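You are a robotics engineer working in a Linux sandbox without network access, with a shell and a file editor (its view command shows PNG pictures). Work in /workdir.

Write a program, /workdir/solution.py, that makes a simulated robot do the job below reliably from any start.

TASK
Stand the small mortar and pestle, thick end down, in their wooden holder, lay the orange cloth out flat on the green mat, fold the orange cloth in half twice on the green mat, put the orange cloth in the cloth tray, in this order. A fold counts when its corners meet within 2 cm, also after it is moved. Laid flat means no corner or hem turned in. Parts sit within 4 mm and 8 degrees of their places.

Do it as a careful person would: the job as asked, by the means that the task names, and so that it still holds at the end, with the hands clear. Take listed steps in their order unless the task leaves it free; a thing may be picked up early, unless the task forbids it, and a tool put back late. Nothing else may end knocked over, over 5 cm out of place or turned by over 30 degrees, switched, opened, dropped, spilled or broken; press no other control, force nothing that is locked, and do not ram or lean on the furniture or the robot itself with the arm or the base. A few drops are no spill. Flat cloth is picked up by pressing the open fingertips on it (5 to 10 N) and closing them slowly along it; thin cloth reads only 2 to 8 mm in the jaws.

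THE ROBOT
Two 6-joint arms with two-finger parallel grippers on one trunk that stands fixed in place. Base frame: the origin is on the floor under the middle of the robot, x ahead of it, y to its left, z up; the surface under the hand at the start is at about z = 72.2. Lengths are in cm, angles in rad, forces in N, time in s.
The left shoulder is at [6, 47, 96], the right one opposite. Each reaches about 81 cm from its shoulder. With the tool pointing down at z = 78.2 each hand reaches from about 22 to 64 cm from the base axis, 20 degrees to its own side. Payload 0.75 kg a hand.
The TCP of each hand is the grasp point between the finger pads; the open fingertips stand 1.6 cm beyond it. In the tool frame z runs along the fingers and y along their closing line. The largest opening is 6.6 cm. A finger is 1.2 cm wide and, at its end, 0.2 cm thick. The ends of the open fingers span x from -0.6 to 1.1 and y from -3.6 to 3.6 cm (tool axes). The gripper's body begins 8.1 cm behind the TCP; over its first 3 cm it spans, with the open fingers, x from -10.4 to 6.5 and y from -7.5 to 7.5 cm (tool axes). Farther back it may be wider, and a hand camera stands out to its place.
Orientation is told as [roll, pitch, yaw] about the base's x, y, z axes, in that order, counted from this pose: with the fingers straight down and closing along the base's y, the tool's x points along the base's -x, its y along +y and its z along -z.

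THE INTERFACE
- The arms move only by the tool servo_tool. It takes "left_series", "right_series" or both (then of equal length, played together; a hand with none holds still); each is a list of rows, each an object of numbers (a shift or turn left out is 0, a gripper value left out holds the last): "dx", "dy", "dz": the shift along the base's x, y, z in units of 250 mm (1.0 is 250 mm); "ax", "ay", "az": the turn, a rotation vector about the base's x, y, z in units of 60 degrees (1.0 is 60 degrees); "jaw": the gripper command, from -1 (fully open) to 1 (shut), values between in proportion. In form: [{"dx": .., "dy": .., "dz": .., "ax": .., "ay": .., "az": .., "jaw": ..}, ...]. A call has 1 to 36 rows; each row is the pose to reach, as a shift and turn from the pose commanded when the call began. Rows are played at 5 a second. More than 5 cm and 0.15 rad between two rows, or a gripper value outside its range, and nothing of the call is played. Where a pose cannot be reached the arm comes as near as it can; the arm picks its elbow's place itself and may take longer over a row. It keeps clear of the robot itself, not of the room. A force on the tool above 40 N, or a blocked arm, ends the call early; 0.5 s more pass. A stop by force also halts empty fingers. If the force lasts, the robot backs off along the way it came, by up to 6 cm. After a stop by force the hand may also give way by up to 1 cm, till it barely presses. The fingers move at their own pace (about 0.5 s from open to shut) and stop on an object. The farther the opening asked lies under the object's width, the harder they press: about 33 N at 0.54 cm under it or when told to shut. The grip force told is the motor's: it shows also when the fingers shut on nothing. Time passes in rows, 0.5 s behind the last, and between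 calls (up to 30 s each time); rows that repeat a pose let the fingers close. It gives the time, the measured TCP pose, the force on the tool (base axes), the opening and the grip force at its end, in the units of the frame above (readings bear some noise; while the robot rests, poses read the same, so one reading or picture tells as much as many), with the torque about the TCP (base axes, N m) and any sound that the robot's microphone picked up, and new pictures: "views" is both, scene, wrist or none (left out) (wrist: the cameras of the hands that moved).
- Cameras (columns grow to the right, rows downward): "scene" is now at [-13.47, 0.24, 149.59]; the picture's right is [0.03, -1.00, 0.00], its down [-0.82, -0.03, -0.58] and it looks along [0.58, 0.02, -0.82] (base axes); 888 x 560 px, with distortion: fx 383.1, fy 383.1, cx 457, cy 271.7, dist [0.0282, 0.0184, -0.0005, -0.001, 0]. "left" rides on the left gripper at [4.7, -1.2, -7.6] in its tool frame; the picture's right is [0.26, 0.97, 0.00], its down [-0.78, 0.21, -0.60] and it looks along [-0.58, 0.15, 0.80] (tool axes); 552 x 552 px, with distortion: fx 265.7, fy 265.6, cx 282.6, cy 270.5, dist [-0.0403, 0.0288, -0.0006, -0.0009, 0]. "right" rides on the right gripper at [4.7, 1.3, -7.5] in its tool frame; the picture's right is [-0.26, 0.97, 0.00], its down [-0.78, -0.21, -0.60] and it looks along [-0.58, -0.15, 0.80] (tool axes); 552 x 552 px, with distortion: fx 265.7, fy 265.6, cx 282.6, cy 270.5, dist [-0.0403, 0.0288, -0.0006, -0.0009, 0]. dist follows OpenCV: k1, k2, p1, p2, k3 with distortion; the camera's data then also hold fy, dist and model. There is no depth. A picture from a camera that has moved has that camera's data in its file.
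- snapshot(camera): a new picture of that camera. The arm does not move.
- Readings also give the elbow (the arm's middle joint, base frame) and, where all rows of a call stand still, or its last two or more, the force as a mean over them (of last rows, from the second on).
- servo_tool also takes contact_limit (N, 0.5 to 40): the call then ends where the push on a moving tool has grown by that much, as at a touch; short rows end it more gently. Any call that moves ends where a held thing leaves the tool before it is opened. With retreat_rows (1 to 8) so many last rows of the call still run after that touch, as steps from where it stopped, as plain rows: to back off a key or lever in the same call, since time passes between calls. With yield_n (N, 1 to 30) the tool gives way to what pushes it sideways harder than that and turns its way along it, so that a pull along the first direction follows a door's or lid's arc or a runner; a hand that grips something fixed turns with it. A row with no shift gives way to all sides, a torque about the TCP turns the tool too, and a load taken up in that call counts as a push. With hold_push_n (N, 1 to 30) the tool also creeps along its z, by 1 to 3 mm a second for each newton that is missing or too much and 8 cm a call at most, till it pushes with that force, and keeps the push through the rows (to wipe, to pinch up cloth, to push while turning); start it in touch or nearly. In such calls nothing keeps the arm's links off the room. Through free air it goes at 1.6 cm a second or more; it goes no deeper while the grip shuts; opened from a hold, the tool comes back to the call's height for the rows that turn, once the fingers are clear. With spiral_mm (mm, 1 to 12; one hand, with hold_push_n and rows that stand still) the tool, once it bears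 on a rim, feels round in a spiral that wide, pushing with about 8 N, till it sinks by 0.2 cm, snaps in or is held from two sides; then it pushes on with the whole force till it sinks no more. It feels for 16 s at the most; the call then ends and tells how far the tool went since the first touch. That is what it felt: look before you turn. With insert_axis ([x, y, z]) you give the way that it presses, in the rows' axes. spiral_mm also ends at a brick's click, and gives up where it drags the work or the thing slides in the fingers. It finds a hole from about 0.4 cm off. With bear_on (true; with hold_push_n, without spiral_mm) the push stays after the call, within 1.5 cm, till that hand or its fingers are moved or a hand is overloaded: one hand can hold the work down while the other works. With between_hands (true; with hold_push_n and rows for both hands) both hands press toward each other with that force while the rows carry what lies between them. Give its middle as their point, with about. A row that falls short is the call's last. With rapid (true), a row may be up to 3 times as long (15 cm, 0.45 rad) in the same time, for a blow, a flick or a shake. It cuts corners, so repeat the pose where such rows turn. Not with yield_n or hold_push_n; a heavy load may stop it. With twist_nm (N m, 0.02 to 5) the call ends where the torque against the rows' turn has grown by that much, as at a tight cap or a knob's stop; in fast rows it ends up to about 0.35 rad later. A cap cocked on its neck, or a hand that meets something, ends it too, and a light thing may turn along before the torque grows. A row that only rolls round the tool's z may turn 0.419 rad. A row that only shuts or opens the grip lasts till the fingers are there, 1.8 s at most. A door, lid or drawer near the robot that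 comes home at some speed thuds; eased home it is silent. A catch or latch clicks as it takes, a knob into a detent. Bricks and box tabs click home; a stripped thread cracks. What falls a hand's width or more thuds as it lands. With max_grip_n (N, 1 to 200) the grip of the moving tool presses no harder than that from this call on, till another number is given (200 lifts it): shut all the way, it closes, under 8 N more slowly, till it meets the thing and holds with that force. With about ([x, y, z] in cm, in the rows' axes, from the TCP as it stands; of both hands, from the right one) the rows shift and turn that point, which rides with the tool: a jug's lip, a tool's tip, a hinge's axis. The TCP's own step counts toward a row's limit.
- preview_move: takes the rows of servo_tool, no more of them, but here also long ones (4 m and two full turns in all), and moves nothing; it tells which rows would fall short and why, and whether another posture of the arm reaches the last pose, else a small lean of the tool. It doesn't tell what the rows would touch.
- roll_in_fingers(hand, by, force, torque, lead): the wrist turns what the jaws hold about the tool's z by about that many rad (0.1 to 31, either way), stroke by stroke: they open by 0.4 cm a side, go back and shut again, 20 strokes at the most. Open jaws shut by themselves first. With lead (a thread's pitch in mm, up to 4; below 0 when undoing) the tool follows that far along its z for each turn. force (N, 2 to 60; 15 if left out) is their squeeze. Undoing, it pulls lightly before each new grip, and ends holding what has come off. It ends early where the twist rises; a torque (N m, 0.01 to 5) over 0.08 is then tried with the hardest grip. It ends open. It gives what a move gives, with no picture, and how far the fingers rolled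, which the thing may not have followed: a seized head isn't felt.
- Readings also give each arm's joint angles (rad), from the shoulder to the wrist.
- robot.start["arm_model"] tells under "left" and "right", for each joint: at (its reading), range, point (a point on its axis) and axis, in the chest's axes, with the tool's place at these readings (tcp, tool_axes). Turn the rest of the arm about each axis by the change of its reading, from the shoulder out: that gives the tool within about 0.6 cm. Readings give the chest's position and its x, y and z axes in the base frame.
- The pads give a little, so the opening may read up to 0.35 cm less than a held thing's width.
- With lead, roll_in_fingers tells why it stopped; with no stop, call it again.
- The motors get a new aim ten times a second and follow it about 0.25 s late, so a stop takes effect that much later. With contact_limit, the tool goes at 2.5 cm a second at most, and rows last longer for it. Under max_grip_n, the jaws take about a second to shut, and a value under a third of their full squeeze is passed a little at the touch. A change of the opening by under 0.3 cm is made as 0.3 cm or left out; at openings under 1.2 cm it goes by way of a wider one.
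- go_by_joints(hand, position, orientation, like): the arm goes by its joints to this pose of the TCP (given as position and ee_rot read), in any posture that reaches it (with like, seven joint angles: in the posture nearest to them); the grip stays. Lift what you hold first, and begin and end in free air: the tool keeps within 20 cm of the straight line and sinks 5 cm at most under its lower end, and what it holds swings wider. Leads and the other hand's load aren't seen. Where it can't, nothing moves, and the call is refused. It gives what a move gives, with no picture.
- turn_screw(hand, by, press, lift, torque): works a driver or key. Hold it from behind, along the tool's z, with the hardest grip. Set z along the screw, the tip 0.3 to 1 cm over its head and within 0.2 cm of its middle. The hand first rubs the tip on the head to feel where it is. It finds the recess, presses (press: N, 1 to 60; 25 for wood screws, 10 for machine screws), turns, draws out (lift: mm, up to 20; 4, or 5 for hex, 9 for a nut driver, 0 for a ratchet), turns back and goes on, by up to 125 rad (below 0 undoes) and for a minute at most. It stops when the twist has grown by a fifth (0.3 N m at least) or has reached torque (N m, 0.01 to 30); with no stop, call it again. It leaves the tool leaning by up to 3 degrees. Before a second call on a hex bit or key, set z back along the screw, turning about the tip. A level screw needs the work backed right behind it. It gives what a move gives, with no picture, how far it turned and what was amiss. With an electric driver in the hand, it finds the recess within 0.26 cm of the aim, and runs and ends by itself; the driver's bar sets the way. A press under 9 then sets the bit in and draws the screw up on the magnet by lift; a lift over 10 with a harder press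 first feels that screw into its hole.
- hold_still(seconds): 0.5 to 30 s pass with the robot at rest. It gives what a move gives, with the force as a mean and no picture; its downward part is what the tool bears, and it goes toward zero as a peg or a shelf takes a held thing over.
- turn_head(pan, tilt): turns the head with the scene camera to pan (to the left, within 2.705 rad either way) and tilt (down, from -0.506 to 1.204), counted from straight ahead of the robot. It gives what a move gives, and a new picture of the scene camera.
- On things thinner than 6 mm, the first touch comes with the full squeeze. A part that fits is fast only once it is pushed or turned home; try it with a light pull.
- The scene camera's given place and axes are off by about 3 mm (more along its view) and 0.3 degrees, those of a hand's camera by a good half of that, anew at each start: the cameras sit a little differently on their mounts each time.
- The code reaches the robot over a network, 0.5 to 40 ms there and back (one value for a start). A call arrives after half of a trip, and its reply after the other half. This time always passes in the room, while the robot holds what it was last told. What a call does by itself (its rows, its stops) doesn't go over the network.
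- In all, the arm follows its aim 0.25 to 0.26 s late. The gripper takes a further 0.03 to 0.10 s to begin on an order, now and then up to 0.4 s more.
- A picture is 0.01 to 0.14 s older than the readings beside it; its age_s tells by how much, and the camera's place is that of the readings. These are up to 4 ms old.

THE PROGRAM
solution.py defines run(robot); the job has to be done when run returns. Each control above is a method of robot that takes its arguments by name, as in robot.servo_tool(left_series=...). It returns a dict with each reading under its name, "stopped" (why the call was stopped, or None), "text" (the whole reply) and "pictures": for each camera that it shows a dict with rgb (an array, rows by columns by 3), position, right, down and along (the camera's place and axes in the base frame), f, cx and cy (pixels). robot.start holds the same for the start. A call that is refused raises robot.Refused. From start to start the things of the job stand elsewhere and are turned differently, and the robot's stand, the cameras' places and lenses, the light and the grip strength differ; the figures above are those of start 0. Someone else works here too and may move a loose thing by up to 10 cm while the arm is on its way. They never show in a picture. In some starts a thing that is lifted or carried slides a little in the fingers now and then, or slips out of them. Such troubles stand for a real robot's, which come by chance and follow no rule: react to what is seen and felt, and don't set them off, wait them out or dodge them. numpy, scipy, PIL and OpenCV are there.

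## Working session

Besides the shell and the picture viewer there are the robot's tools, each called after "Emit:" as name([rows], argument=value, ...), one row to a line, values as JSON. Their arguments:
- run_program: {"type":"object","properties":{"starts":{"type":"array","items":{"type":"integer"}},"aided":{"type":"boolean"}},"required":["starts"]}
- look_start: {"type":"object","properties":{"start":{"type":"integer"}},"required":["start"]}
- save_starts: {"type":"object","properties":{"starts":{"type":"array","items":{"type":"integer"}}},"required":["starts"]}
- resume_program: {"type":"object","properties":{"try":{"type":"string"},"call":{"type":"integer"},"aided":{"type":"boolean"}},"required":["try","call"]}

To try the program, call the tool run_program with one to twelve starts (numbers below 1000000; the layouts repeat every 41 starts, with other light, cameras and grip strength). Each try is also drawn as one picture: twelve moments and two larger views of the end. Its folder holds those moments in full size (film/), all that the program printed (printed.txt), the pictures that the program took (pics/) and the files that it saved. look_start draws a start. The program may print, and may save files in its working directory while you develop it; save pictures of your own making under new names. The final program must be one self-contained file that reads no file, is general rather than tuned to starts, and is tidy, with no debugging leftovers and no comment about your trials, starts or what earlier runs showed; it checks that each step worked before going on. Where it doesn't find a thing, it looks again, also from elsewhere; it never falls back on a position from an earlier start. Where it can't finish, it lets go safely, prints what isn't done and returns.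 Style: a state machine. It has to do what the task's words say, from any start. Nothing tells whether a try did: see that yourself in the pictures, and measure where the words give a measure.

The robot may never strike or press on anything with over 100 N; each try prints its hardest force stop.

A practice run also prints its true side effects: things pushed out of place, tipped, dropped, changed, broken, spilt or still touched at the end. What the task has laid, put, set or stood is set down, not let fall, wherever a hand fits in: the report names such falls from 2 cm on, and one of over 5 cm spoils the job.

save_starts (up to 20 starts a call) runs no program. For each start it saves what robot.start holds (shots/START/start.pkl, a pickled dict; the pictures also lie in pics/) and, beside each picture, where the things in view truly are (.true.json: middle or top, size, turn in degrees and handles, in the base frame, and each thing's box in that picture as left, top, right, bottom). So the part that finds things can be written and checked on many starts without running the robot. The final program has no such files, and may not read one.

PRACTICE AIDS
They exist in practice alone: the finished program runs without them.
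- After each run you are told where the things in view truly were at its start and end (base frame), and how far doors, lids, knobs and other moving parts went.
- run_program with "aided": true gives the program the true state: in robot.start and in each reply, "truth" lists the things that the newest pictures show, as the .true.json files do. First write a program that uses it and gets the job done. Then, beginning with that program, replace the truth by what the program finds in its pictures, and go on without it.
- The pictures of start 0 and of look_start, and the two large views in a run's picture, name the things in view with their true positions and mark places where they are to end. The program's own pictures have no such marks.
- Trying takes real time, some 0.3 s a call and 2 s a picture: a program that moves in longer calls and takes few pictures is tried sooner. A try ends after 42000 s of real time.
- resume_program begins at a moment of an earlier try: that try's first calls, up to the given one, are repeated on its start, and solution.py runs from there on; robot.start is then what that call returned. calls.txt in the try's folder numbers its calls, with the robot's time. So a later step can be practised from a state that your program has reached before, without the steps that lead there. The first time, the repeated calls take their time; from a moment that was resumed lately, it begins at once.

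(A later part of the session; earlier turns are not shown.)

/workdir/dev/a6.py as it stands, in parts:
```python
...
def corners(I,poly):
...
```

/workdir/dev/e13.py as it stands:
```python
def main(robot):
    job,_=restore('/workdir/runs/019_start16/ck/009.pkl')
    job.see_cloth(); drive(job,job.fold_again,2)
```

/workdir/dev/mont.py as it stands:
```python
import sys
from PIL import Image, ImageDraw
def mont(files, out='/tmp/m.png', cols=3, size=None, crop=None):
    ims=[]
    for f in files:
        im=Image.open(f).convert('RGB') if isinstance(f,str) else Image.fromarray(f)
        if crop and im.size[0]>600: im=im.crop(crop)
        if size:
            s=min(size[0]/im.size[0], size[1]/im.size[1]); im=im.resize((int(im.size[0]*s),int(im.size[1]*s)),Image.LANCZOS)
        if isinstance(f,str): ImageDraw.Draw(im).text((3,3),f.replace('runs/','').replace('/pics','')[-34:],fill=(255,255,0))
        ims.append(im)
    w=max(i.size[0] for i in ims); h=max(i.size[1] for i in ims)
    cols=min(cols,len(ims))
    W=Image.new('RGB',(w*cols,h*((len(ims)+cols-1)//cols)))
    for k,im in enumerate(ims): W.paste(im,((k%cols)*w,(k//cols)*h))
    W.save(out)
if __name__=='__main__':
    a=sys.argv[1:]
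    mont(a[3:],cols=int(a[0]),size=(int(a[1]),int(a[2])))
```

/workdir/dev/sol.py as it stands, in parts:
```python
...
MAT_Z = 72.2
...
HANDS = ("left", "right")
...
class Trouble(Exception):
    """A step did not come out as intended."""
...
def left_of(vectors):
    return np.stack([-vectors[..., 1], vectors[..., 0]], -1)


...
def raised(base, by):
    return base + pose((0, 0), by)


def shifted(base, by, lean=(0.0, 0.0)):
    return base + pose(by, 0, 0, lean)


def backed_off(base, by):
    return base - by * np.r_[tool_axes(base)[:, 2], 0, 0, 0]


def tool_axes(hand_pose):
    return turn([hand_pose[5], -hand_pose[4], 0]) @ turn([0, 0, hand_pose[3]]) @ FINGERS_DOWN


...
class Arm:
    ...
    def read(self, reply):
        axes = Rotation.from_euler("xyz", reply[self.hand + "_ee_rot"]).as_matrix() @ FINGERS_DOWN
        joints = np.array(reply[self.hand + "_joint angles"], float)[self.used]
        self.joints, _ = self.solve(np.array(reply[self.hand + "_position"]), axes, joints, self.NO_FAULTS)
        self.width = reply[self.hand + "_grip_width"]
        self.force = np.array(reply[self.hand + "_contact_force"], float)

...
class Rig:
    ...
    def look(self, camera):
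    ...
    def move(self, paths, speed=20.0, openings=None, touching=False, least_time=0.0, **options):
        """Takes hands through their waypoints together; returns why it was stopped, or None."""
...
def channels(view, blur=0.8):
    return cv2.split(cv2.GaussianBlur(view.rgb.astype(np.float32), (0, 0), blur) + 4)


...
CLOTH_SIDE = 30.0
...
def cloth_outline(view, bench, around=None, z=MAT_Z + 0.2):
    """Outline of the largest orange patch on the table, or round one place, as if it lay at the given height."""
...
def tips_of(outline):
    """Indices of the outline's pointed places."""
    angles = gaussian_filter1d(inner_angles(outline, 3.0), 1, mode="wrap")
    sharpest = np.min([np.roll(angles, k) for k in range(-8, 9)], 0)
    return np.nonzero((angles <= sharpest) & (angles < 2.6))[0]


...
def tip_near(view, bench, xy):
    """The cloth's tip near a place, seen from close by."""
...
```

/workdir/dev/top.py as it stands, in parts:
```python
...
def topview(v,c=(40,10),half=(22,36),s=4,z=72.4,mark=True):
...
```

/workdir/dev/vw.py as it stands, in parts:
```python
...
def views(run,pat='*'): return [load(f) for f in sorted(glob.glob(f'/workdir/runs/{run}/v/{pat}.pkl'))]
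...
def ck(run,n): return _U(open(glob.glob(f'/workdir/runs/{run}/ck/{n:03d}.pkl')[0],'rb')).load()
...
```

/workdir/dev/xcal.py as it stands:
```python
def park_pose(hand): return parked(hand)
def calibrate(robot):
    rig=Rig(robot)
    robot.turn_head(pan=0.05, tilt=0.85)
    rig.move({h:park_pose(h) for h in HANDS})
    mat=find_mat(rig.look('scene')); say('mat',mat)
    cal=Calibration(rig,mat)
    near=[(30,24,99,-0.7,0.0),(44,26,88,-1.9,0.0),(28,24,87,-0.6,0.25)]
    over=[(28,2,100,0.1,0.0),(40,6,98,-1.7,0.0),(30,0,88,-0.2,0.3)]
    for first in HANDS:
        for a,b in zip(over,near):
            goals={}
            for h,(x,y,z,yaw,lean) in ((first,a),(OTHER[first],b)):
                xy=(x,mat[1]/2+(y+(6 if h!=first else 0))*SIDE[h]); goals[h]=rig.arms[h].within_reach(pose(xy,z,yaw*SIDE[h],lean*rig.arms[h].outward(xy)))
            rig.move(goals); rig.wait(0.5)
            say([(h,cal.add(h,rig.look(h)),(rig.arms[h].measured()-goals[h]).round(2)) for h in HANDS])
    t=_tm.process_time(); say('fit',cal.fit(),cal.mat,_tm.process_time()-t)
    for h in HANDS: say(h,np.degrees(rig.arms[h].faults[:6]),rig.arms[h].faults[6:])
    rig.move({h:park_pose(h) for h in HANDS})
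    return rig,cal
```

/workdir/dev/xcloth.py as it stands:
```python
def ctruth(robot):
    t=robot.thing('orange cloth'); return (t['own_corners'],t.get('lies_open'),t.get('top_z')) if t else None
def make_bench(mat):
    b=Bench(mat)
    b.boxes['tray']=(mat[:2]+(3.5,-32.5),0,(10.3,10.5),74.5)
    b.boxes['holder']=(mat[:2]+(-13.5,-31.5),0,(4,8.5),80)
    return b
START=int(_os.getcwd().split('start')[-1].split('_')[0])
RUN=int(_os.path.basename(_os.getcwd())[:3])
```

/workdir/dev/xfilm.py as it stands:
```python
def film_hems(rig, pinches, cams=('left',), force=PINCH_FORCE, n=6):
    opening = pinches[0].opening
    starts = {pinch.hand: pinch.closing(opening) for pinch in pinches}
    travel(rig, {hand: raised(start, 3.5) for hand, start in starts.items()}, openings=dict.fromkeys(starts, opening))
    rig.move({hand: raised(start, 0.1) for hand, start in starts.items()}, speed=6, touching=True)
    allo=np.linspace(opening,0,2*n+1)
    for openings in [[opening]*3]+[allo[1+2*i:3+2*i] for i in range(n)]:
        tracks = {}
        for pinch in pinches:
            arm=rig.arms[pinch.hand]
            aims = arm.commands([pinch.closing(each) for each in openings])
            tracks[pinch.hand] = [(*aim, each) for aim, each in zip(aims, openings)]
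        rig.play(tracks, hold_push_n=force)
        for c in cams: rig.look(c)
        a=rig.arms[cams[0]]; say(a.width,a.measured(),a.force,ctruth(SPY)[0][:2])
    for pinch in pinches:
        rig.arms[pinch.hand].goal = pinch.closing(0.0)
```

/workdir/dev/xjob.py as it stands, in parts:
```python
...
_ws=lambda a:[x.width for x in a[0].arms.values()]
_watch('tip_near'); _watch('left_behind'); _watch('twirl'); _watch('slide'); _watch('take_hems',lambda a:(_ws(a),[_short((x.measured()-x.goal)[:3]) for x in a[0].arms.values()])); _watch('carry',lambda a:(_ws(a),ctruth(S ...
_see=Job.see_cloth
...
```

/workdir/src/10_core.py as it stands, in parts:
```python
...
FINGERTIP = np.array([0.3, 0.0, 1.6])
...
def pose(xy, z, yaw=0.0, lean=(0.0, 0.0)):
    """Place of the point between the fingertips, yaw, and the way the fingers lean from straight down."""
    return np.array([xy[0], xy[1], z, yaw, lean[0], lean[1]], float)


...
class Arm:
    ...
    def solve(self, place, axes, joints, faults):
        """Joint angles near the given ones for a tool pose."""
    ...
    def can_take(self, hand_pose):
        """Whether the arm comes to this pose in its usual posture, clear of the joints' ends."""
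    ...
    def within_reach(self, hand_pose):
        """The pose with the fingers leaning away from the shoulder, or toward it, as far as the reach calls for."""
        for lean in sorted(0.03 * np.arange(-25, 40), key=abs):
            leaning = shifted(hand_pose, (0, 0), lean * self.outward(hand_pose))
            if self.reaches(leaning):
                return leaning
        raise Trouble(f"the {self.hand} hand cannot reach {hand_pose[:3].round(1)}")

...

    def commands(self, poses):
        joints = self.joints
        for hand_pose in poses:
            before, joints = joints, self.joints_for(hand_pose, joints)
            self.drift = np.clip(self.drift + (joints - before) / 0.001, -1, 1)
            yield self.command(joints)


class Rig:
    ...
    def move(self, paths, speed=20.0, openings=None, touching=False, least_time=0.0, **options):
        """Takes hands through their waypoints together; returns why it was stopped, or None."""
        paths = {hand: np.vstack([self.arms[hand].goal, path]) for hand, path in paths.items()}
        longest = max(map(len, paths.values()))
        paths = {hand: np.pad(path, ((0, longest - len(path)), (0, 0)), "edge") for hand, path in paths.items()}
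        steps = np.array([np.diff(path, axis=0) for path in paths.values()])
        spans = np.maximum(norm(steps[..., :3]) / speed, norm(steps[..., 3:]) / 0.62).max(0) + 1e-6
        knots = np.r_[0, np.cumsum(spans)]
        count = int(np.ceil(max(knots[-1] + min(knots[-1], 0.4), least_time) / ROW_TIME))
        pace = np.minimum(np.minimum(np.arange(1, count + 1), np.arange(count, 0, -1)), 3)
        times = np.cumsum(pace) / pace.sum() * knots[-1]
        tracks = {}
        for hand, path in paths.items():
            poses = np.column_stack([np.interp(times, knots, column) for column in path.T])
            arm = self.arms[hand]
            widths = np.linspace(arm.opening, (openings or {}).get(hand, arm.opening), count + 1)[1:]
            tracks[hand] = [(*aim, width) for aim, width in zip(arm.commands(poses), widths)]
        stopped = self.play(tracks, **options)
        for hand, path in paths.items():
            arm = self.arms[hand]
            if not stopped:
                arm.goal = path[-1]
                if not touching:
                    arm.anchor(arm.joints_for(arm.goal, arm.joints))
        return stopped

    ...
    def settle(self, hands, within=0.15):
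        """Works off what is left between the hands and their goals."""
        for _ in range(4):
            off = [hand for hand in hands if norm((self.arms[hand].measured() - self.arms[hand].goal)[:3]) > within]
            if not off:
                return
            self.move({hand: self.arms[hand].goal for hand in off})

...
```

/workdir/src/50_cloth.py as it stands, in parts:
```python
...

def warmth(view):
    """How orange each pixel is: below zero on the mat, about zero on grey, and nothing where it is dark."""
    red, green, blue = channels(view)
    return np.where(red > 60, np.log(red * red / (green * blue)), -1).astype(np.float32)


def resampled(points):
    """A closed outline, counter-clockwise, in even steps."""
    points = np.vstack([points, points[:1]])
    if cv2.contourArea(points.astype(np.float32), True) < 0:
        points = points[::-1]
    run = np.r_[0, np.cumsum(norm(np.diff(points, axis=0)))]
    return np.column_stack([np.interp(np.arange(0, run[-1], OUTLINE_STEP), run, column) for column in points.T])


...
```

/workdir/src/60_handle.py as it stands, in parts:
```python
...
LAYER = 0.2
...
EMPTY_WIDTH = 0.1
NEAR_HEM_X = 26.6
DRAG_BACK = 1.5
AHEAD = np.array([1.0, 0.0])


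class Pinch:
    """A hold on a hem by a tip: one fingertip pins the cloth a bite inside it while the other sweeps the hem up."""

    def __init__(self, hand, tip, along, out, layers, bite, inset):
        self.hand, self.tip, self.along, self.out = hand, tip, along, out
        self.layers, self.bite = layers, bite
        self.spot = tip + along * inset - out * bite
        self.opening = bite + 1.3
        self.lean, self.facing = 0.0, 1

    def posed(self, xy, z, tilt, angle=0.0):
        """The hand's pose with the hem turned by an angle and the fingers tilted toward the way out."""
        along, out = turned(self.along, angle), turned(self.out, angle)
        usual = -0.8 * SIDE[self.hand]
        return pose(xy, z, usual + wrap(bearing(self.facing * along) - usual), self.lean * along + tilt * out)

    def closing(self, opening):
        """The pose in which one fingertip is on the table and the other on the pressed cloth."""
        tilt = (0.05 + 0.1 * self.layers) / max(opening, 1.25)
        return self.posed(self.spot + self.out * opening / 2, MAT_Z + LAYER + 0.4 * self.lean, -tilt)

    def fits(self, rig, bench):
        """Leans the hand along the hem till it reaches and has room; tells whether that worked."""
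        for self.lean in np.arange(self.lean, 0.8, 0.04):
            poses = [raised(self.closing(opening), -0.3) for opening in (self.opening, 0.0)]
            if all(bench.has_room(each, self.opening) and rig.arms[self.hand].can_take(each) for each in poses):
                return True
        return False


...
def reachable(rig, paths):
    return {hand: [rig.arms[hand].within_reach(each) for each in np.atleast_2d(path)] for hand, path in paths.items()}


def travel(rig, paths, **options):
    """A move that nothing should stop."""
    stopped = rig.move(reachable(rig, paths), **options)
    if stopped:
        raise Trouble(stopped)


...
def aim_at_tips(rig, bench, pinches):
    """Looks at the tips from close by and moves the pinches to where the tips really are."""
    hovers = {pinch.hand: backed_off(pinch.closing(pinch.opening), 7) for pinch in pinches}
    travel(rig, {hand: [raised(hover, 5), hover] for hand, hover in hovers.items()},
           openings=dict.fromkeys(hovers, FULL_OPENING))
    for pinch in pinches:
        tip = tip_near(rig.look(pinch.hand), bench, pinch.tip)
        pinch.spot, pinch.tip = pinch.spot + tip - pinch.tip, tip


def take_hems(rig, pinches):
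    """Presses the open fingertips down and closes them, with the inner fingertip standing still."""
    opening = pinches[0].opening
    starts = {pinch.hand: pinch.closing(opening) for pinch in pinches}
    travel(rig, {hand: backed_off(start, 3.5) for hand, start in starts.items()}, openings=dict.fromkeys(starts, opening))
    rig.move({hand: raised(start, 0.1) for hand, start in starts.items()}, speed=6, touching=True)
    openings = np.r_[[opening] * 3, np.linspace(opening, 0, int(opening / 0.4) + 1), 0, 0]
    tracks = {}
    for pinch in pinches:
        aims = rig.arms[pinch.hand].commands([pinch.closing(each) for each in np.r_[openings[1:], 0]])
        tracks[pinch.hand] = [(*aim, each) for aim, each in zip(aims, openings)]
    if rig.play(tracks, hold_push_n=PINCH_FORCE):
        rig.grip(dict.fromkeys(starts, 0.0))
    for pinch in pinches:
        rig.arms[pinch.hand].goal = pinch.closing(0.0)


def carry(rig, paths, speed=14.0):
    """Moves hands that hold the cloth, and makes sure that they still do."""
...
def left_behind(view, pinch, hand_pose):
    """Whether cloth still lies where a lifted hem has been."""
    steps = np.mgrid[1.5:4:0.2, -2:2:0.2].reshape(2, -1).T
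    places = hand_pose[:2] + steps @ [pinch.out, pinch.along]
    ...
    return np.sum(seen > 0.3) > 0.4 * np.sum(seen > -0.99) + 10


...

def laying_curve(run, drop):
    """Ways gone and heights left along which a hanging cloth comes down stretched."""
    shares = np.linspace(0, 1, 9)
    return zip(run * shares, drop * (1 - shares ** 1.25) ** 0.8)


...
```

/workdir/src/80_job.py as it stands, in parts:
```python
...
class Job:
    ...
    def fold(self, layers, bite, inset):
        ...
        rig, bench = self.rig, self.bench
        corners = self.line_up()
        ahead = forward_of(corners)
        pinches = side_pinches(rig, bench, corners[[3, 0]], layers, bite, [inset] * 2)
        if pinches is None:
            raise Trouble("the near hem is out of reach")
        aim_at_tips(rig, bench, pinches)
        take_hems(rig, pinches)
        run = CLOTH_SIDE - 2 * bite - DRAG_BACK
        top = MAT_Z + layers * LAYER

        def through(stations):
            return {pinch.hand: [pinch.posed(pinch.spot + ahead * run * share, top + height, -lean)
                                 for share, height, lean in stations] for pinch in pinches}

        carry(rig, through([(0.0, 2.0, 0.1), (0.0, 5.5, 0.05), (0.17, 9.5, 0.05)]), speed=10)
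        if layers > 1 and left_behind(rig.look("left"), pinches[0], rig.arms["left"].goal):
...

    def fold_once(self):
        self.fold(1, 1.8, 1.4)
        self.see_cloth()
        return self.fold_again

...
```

View /tmp/m.png

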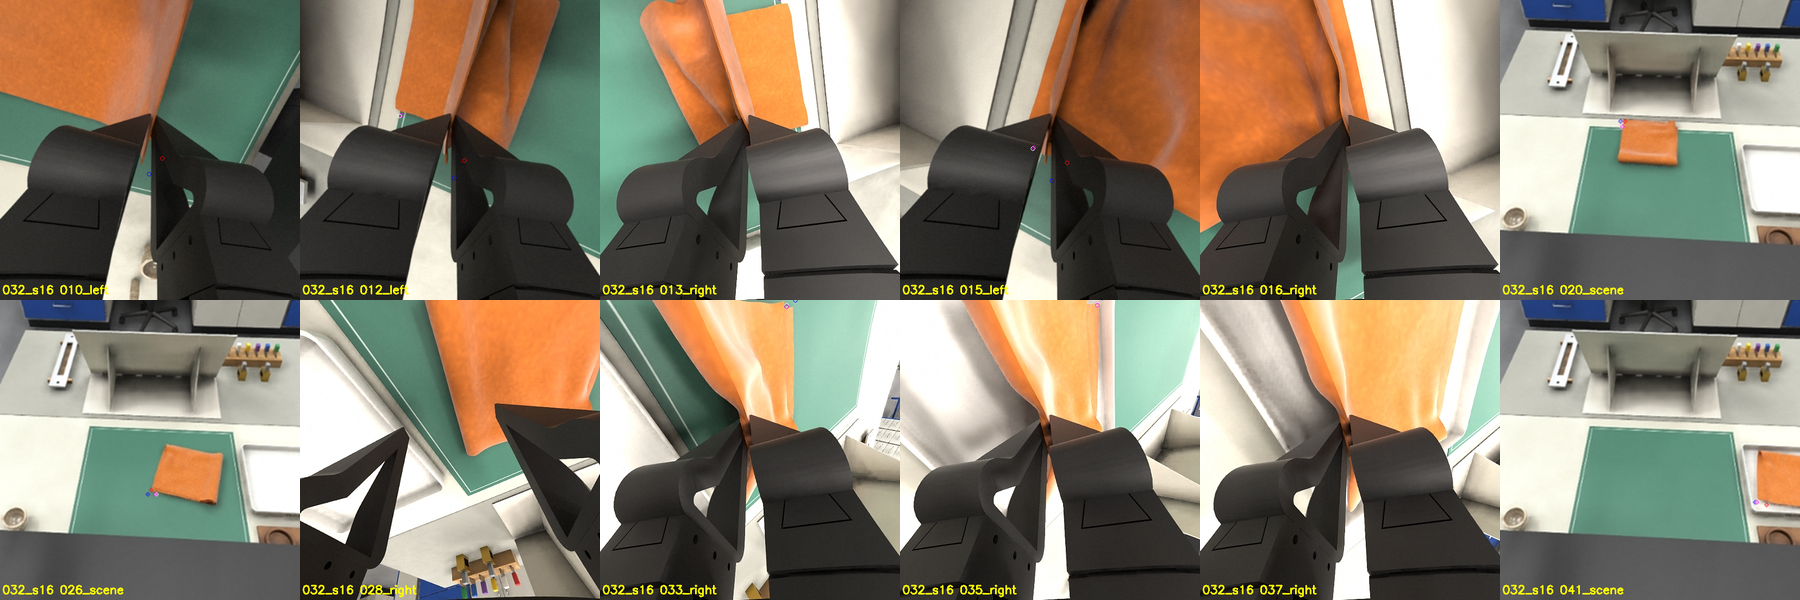

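```bash
cd /workdir
python3 - <<'E'
p='src/60_handle.py'; s=open(p).read()
old=s[s.index("class Pinch:"):s.index("    def posed(")]
new='''class Pinch:
    """A hold on a hem by a tip: one fingertip stands on the table while the other draws a bite of cloth up it."""

    GAP = 0.8
    DRAWN_TO = 1.5

    def __init__(self, hand, tip, along, out, layers, bite, inset):
        self.hand, self.tip, self.along, self.out = hand, tip, along, out
        self.layers, self.bite = layers, bite
        self.hem = tip + along * inset
        self.opening = bite + self.GAP
        self.lean, self.facing = 0.0, 1

    @property
    def spot(self):
        """Where the fingers meet."""
        return self.hem + self.out * (self.GAP - self.DRAWN_TO)

'''
s=s.replace(old,new)
s=s.replace("""        tilt = (0.05 + 0.1 * self.layers) / max(opening, 1.25)
        return self.posed(self.spot + self.out * opening / 2, MAT_Z + LAYER + 0.4 * self.lean, -tilt)
""","""        tilt = (0.05 + 0.1 * self.layers) / max(opening, self.DRAWN_TO)
        middle = self.spot + self.out * min(opening / 2, self.DRAWN_TO - opening / 2)
        return self.posed(middle, MAT_Z + LAYER + 0.4 * self.lean, -tilt)
""")
s=s.replace("""        tip = tip_near(rig.look(pinch.hand), bench, pinch.tip)
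        pinch.spot, pinch.tip = pinch.spot + tip - pinch.tip, tip
""","""        view = rig.look(pinch.hand)
        tip = tip_near(view, bench, pinch.tip)
        hem = pinch.hem + tip - pinch.tip
        edge = cloth_outline(view, bench, hem) - hem
        edge = edge[(np.abs(edge @ pinch.along) < 0.7) & (np.abs(edge @ pinch.out) < 1.5)] @ pinch.out
        pinch.tip, pinch.hem = tip, hem + pinch.out * (edge.max() if len(edge) else 0)
""")
s=s.replace("travel(rig, {hand: backed_off(start, 3.5) for hand, start in starts.items()}","travel(rig, {hand: raised(start, 3.5) for hand, start in starts.items()}")
s=s.replace('''def laying_curve''','''def slip_out(rig, hands, way, length):
    """Lifts the upper of the tilted fingers off the cloth and draws the lower one out from under it."""
    opening, opened = 4.0, {}
    for hand in hands:
        across = tool_axes(rig.arms[hand].goal)[:, 1]
        opened[hand] = rig.arms[hand].goal - np.r_[across, 0, 0, 0] * np.sign(across[:2] @ way) * opening / 2
    rig.move(reachable(rig, opened), openings=dict.fromkeys(hands, opening), least_time=0.8)
    rig.move(reachable(rig, {hand: shifted(each, length * way) for hand, each in opened.items()}), speed=5)


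def laying_curve''')
s=s.replace("NEAR_HEM_X = 26.6\nDRAG_BACK = 1.5\n","NEAR_HEM_X = 27.2\n")
open(p,'w').write(s)
p='src/80_job.py'; s=open(p).read()
old=s[s.index("        run = CLOTH_SIDE - 2 * bite"):s.index("    def fold_once")]
new='''        run, top = CLOTH_SIDE - 2 * bite, MAT_Z + layers * LAYER
        origins = [pinch.spot - 9.5 * ahead for pinch in pinches]

        def through(stations):
            return {pinch.hand: [pinch.posed(origin + ahead * gone, top + height, -tilt) for gone, height, tilt in stations]
                    for pinch, origin in zip(pinches, origins)}

        carry(rig, through([(9.5, 2.0, 0.05), (8.5, 5.0, 0.0), (4.0, 9.0, 0.0), (5.0, 9.8, 0.0)]), speed=8)
        if layers > 1 and left_behind(rig.look("left"), pinches[0], rig.arms["left"].goal):
            raise Trouble("a layer of the cloth stayed behind")
        carry(rig, through([(0.33 * run, 11.5, 0.1), (0.48 * run, 12.3, 0.2), (0.73 * run, 9.8, 0.3)]), speed=12)
        targets = np.array([tip_near(rig.look(pinch.hand), bench, corner - (8.8 + bite) * ahead)
                            for pinch, corner in zip(pinches, corners[[2, 1]])])
        aside = (targets - [pinch.tip for pinch in pinches]) @ left_of(ahead)
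        aside = aside[0] if layers > 1 else aside.mean()
        origins = [pinch.hem + left_of(ahead) * aside + ahead * ((target + pinch.tip - 2 * pinch.hem) @ ahead - bite)
                   for pinch, target in zip(pinches, targets)]
        carry(rig, through([(-2.2, 4.2, 0.45), (-0.3, 0.6, 0.6)]), speed=10)
        for pinch in pinches:
            rig.look(pinch.hand)
        slip_out(rig, HANDS, ahead, bite + 0.8)
        for pinch in pinches:
            rig.look(pinch.hand)

'''
s=s.replace(old,new)
open(p,'w').write(s)
E
sed -i "s/_watch('tip_near');/_watch('tip_near'); _watch('slip_out',lambda a:(_short([x.measured() for x in a[0].arms.values()]),ctruth(SPY)[0]));/; s/_watch('take_hems',lambda a:(_ws(a),/_watch('take_hems',lambda a:(_ws(a),ctruth(SPY)[0],/" dev/xjob.py; sed -i 's/fold_again,2/fold_again,1/' dev/e13.py
dev/build.sh dev/xcal.py dev/xcloth.py dev/xjob.py dev/e13.py
```

```text
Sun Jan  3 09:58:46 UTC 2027
```

Emit:
resume_program(try="019_start16", call=91, aided=true)

```text
start 16: the program ran to its end; ended at 183 s after 14 calls; force stops 0; side effects: none; picture: runs/033_start16/film.png
truly, at the start (base frame, cm): small cream mortar middle [24.8, 31.3, 73.7], turned -21.0 degrees; small cream pestle middle [26.2, 41.0, 75.5], turned 66.0 degrees; orange cloth middle [40.8, 33.9, 74.3], its own corners [[47.3, 31.9, 72.1], [40.1, 25.5, 72.1], [39.6, 29.5, 78.6], [41.8, 47.0, 72.2]], 22% lying open; green mat top [36.5, -2.0, 72.2], turned -90.0 degrees; cloth tray top [40.0, -34.5, 72.4], turned -90.0 degrees
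truly, at the end (base frame, cm): small cream mortar middle [24.8, 31.3, 73.7], turned -21.0 degrees; small cream pestle middle [26.2, 41.0, 75.5], turned 66.0 degrees; orange cloth middle [38.4, 1.0, 72.8], its own corners [[31.7, 5.3, 74.0], [31.5, 4.8, 74.2], [49.0, 9.6, 72.4], [48.8, 9.6, 72.3]], 31% lying open; green mat top [36.5, -2.0, 72.2], turned -90.0 degrees; cloth tray top [40.0, -34.5, 72.4], turned -90.0 degrees; cloth tray middle [40.0, -34.5, 73.2], turned -90.0 degrees; wooden mortar holder middle [23.0, -33.5, 73.7], turned -90.0 degrees; leaflet middle [71.1, 1.0, 85.3], turned 90.0 degrees
```

```bash
cd /workdir; dev/lg '033*' . 290; python3 dev/vw.py 5 300 '033*:009*' '033*:0[1-9]*' 
```

```text
== 033_start16
[1 t=161 r=1] LOOK 500 [[32.03, 16.06, 31.28, 15.81], [-1.21, -0.61, -0.29, -0.59]] [[26.6, 8.0, 72.5], [27.6, 9.0, 72.5], [57.8, 9.6, 72.3], [57.6, 9.6, 72.1]], 0.5, 73.8
[1 t=161 r=1] checkpoint fold_again
[3 t=166 r=5] tip_near [27.39, 7.8] -> [27.4, 7.4] 
[4 t=166 r=5] tip_near [27.93, -8.0] -> [27.96, -7.0] 
[7 t=176 r=48] take_hems ['P', 'l', [28.1, 5.23], [-1.0, -0.03], 0.32, 'P', 'r', [28.39, -4.78], [-1.0, -0.03], 0.32] -> None [0.26, 0.29], [[27.1, 6.4, 72.9], [26.9, 7.5, 73.8], [56.9, 9.6, 72.4], [56.8, 9.5, 72.3]], [[0.19, -1.3, 0.18], [0.04, 1.22, 0.07]]
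[8 t=179 r=58] carry -> None [0.26, 0.18], [[22.7, 7.1, 82.6], [22.9, 8.2, 83.0], [49.0, 9.6, 72.5], [48.8, 9.6, 72.3]]
[9 t=179 r=59] left_behind 'P', 'l', [28.1, 5.23], [-1.0, -0.03], 0.32 [23.6, 5.09, 82.4, 1.6, 0.01, -0.32] -> False 
[10 t=181 r=66] carry -> None [0.26, 0.18], [[35.6, 7.8, 83.3], [35.6, 8.9, 83.9], [49.0, 9.6, 72.5], [48.8, 9.6, 72.3]]
[11 t=181 r=67] tip_near [47.26, 8.5] -> [50.59, 9.26] 
[12 t=181 r=68] tip_near [48.55, -7.51] -> [50.39, -9.98] 
[12 t=181 r=68] TROUBLE the left hand cannot reach [47. 7. 74.9 1.6 0.5 -0.3]
[14 t=183 r=73] end
```

View /tmp/m.png

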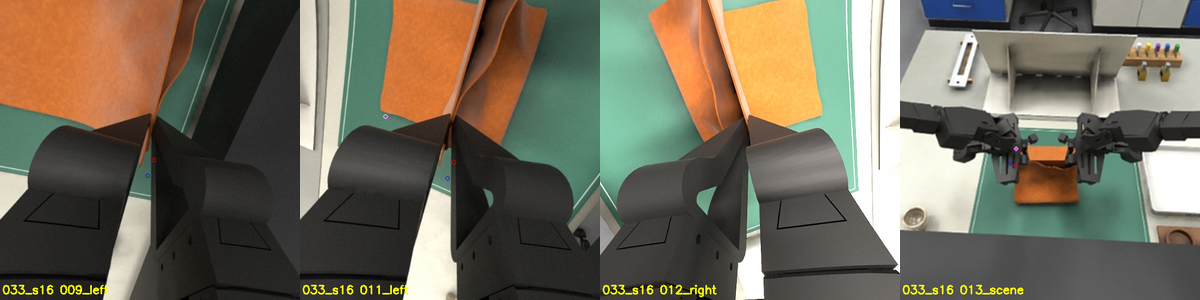

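```bash
cd /workdir; sed -n 4,10p runs/033_start16/trace.txt | cut -c1-170; cd dev; cat > t.py <<'E'
from vw import *
from top import topview
job,_=ck('019*',9); ims=[]
for v,xy in zip(views('033*','01[12]*'),[(47.26,8.5),(48.55,-7.51)]):
    im,f=topview(v,(44,0),(12,14),16); o=cloth_outline(v,job.bench,np.array(xy))
    for p in o: cv2.circle(im,f(p),1,(0,0,255),-1)
    for i in tips_of(o): cv2.circle(im,f(o[i]),4,(255,255,255),1)
    print(v.hands); ims.append(im)
mont(ims,cols=2)
E
python3 t.py
```

```text
4 snapshot None right
5 servo_tool 166.8 | l [27.79, 7.34, 76.64] F[-2.4, 5.3, 2.7] w3.35 | r [28.23, -5.27, 77.59] F[-3.6, -6.8, 4.9] w3.43 
6 servo_tool 168.3 | l [27.57, 7.03, 73.4] F[-3.2, 5.2, 4.3] w3.35 | r [28.34, -4.99, 74.26] F[-3.9, -6.9, 4.7] w3.43 
7 servo_tool 176.4 | l [27.74, 5.85, 73.34] F[-0.9, -1.5, 8.7] w0.26 | r [28.06, -4.18, 74.11] F[-3.2, -3.0, 9.6] w0.29 
8 servo_tool 179.0 | l [23.33, 6.7, 82.3] F[-0.3, -1.7, -6.5] w0.26 | r [23.59, -4.83, 83.54] F[-0.9, 0.7, -5.8] w0.18 
9 snapshot None left
10 servo_tool 181.1 | l [36.33, 7.13, 83.33] F[-4.3, 6.0, 2.7] w0.26 | r [36.55, -4.47, 84.29] F[-6.4, -7.1, 1.8] w0.18 
{'left': (array([36.84,  5.26, 82.71,  1.6 ,  0.31, -0.32]), 0.26), 'right': (array([37.32, -3.92, 82.85, -1.53,  0.29,  0.35]), 0.18)}
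{'left': (array([36.84,  5.26, 82.71,  1.6 ,  0.31, -0.32]), 0.26), 'right': (array([37.32, -3.92, 82.85, -1.53,  0.29,  0.35]), 0.18)}
```

View /tmp/m.png

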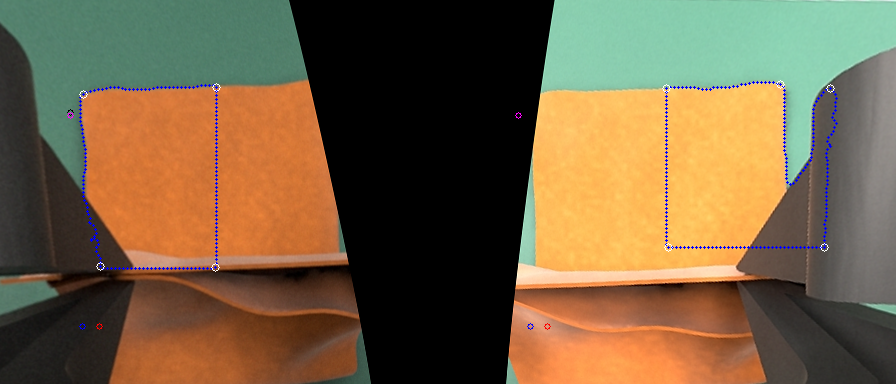

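```bash
cd /workdir; python3 - <<'E'
p='src/10_core.py'; s=open(p).read()
s=s.replace('''    def commands(self, poses):
        joints = self.joints
''','''    def commands(self, poses, pressing=False):
        joints = self.joints
''').replace('''            self.drift = np.clip(self.drift + (joints - before) / 0.001, -1, 1)
''','''            if not pressing:
                self.drift = np.clip(self.drift + (joints - before) / 0.001, -1, 1)
''').replace('''            tracks[hand] = [(*aim, width) for aim, width in zip(arm.commands(poses), widths)]
''','''            tracks[hand] = [(*aim, width) for aim, width in zip(arm.commands(poses, "hold_push_n" in options), widths)]
''')
open(p,'w').write(s)
p='src/60_handle.py'; s=open(p).read()
s=s.replace("for each in np.r_[openings[1:], 0]])","for each in np.r_[openings[1:], 0]], pressing=True)")
open(p,'w').write(s)
p='src/50_cloth.py'; s=open(p).read()
old=s[s.index("def warmth"):s.index("def resampled")]
new='''def warmth(view):
    """How orange each pixel is: below zero on the mat, about zero on grey, and -1 where it is as dark as a finger."""
    red, green, blue = channels(view)
    warm = np.log(red * red / (green * blue)).astype(np.float32)
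    vivid = red[(warm > 0.9) & (red > 110)]
    level = np.median(vivid) if len(vivid) > 200 else 180.0
    return np.where((warm < 0) | (red > level * np.interp(warm, (0.5, 1.5), (0.7, 0.4))), np.maximum(warm, -0.9), -1)


'''
s=s.replace(old,new)
open(p,'w').write(s)
p='src/80_job.py'; s=open(p).read()
s=s.replace("top + height, -tilt) for gone","top + height, tilt) for gone").replace("(9.5, 2.0, 0.05)","(9.5, 2.0, -0.05)").replace("corner - (8.8 + bite) * ahead","corner - (6.2 + bite) * ahead")
s=s.replace("[(0.33 * run, 11.5, 0.1), (0.48 * run, 12.3, 0.2), (0.73 * run, 9.8, 0.3)]","[(2.5 + 0.33 * run, 11.5, 0.0), (2.5 + 0.48 * run, 12.3, 0.0), (2.5 + 0.7 * run, 10.2, 0.0)]")
s=s.replace("""        carry(rig, through([(-2.2, 4.2, 0.45), (-0.3, 0.6, 0.6)]), speed=10)
""","""        carry(rig, through([(-2.2, 4.2, 0.35), (-0.3, 0.7, 0.5)]), speed=10)
        rig.settle(HANDS, 0.25)
""")
open(p,'w').write(s)
E
dev/build.sh dev/xcal.py dev/xcloth.py dev/xjob.py dev/e13.py; cd dev; cat > t.py <<'E'
from vw import *
job,_=ck('019*',9)
print(warmth(views('033*','012*')[0]).dtype)
for v,xy in zip(views('033*','01[12]*'),[(49.26,8.5),(49.55,-7.51)]): print(tip_near(v,job.bench,np.array(xy)))
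a=job.rig.arms['left']
for yaw in (1.6,-1.54):
  for x,y,t,l in ((47,5,.5,.32),(47,5,.35,.32),(44,5,.5,.32),(47,14,.5,.05)):
    e=a.within_reach(pose((x,y),73.3,yaw,(-t,-l))); print(e,a.can_take(e),a.solve(e[:3]-tool_axes(e)@FINGERTIP,tool_axes(e),np.array([.8,1,1,0,1,.8+yaw]),a.faults)[0])
E
python3 t.py
```

```text
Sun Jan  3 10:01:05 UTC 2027
float32
[50.53  9.09]
[51.1  -7.01]
[47.    5.   73.3   1.6  -0.33 -0.49] True [0.59 1.16 0.82 0.56 1.3  1.94]
[47.    5.   73.3   1.6  -0.29 -0.38] True [0.63 1.16 0.77 0.44 1.32 2.04]
[44.    5.   73.3   1.6  -0.42 -0.41] True [0.63 1.16 0.82 0.53 1.39 2.02]
[47.   14.   73.3   1.6  -0.41 -0.13] True [0.55 1.15 0.76 0.25 1.58 2.07]
[47.    5.   73.3  -1.54 -0.33 -0.49] True [ 0.6   1.17  0.78  0.56  1.32 -1.18]
[47.    5.   73.3  -1.54 -0.29 -0.38] True [ 0.64  1.18  0.73  0.43  1.34 -1.08]
[44.    5.   73.3  -1.54 -0.42 -0.41] True [ 0.64  1.17  0.78  0.52  1.4  -1.1 ]
[47.   14.   73.3  -1.54 -0.41 -0.13] True [ 0.56  1.17  0.72  0.25  1.6  -1.05]
```

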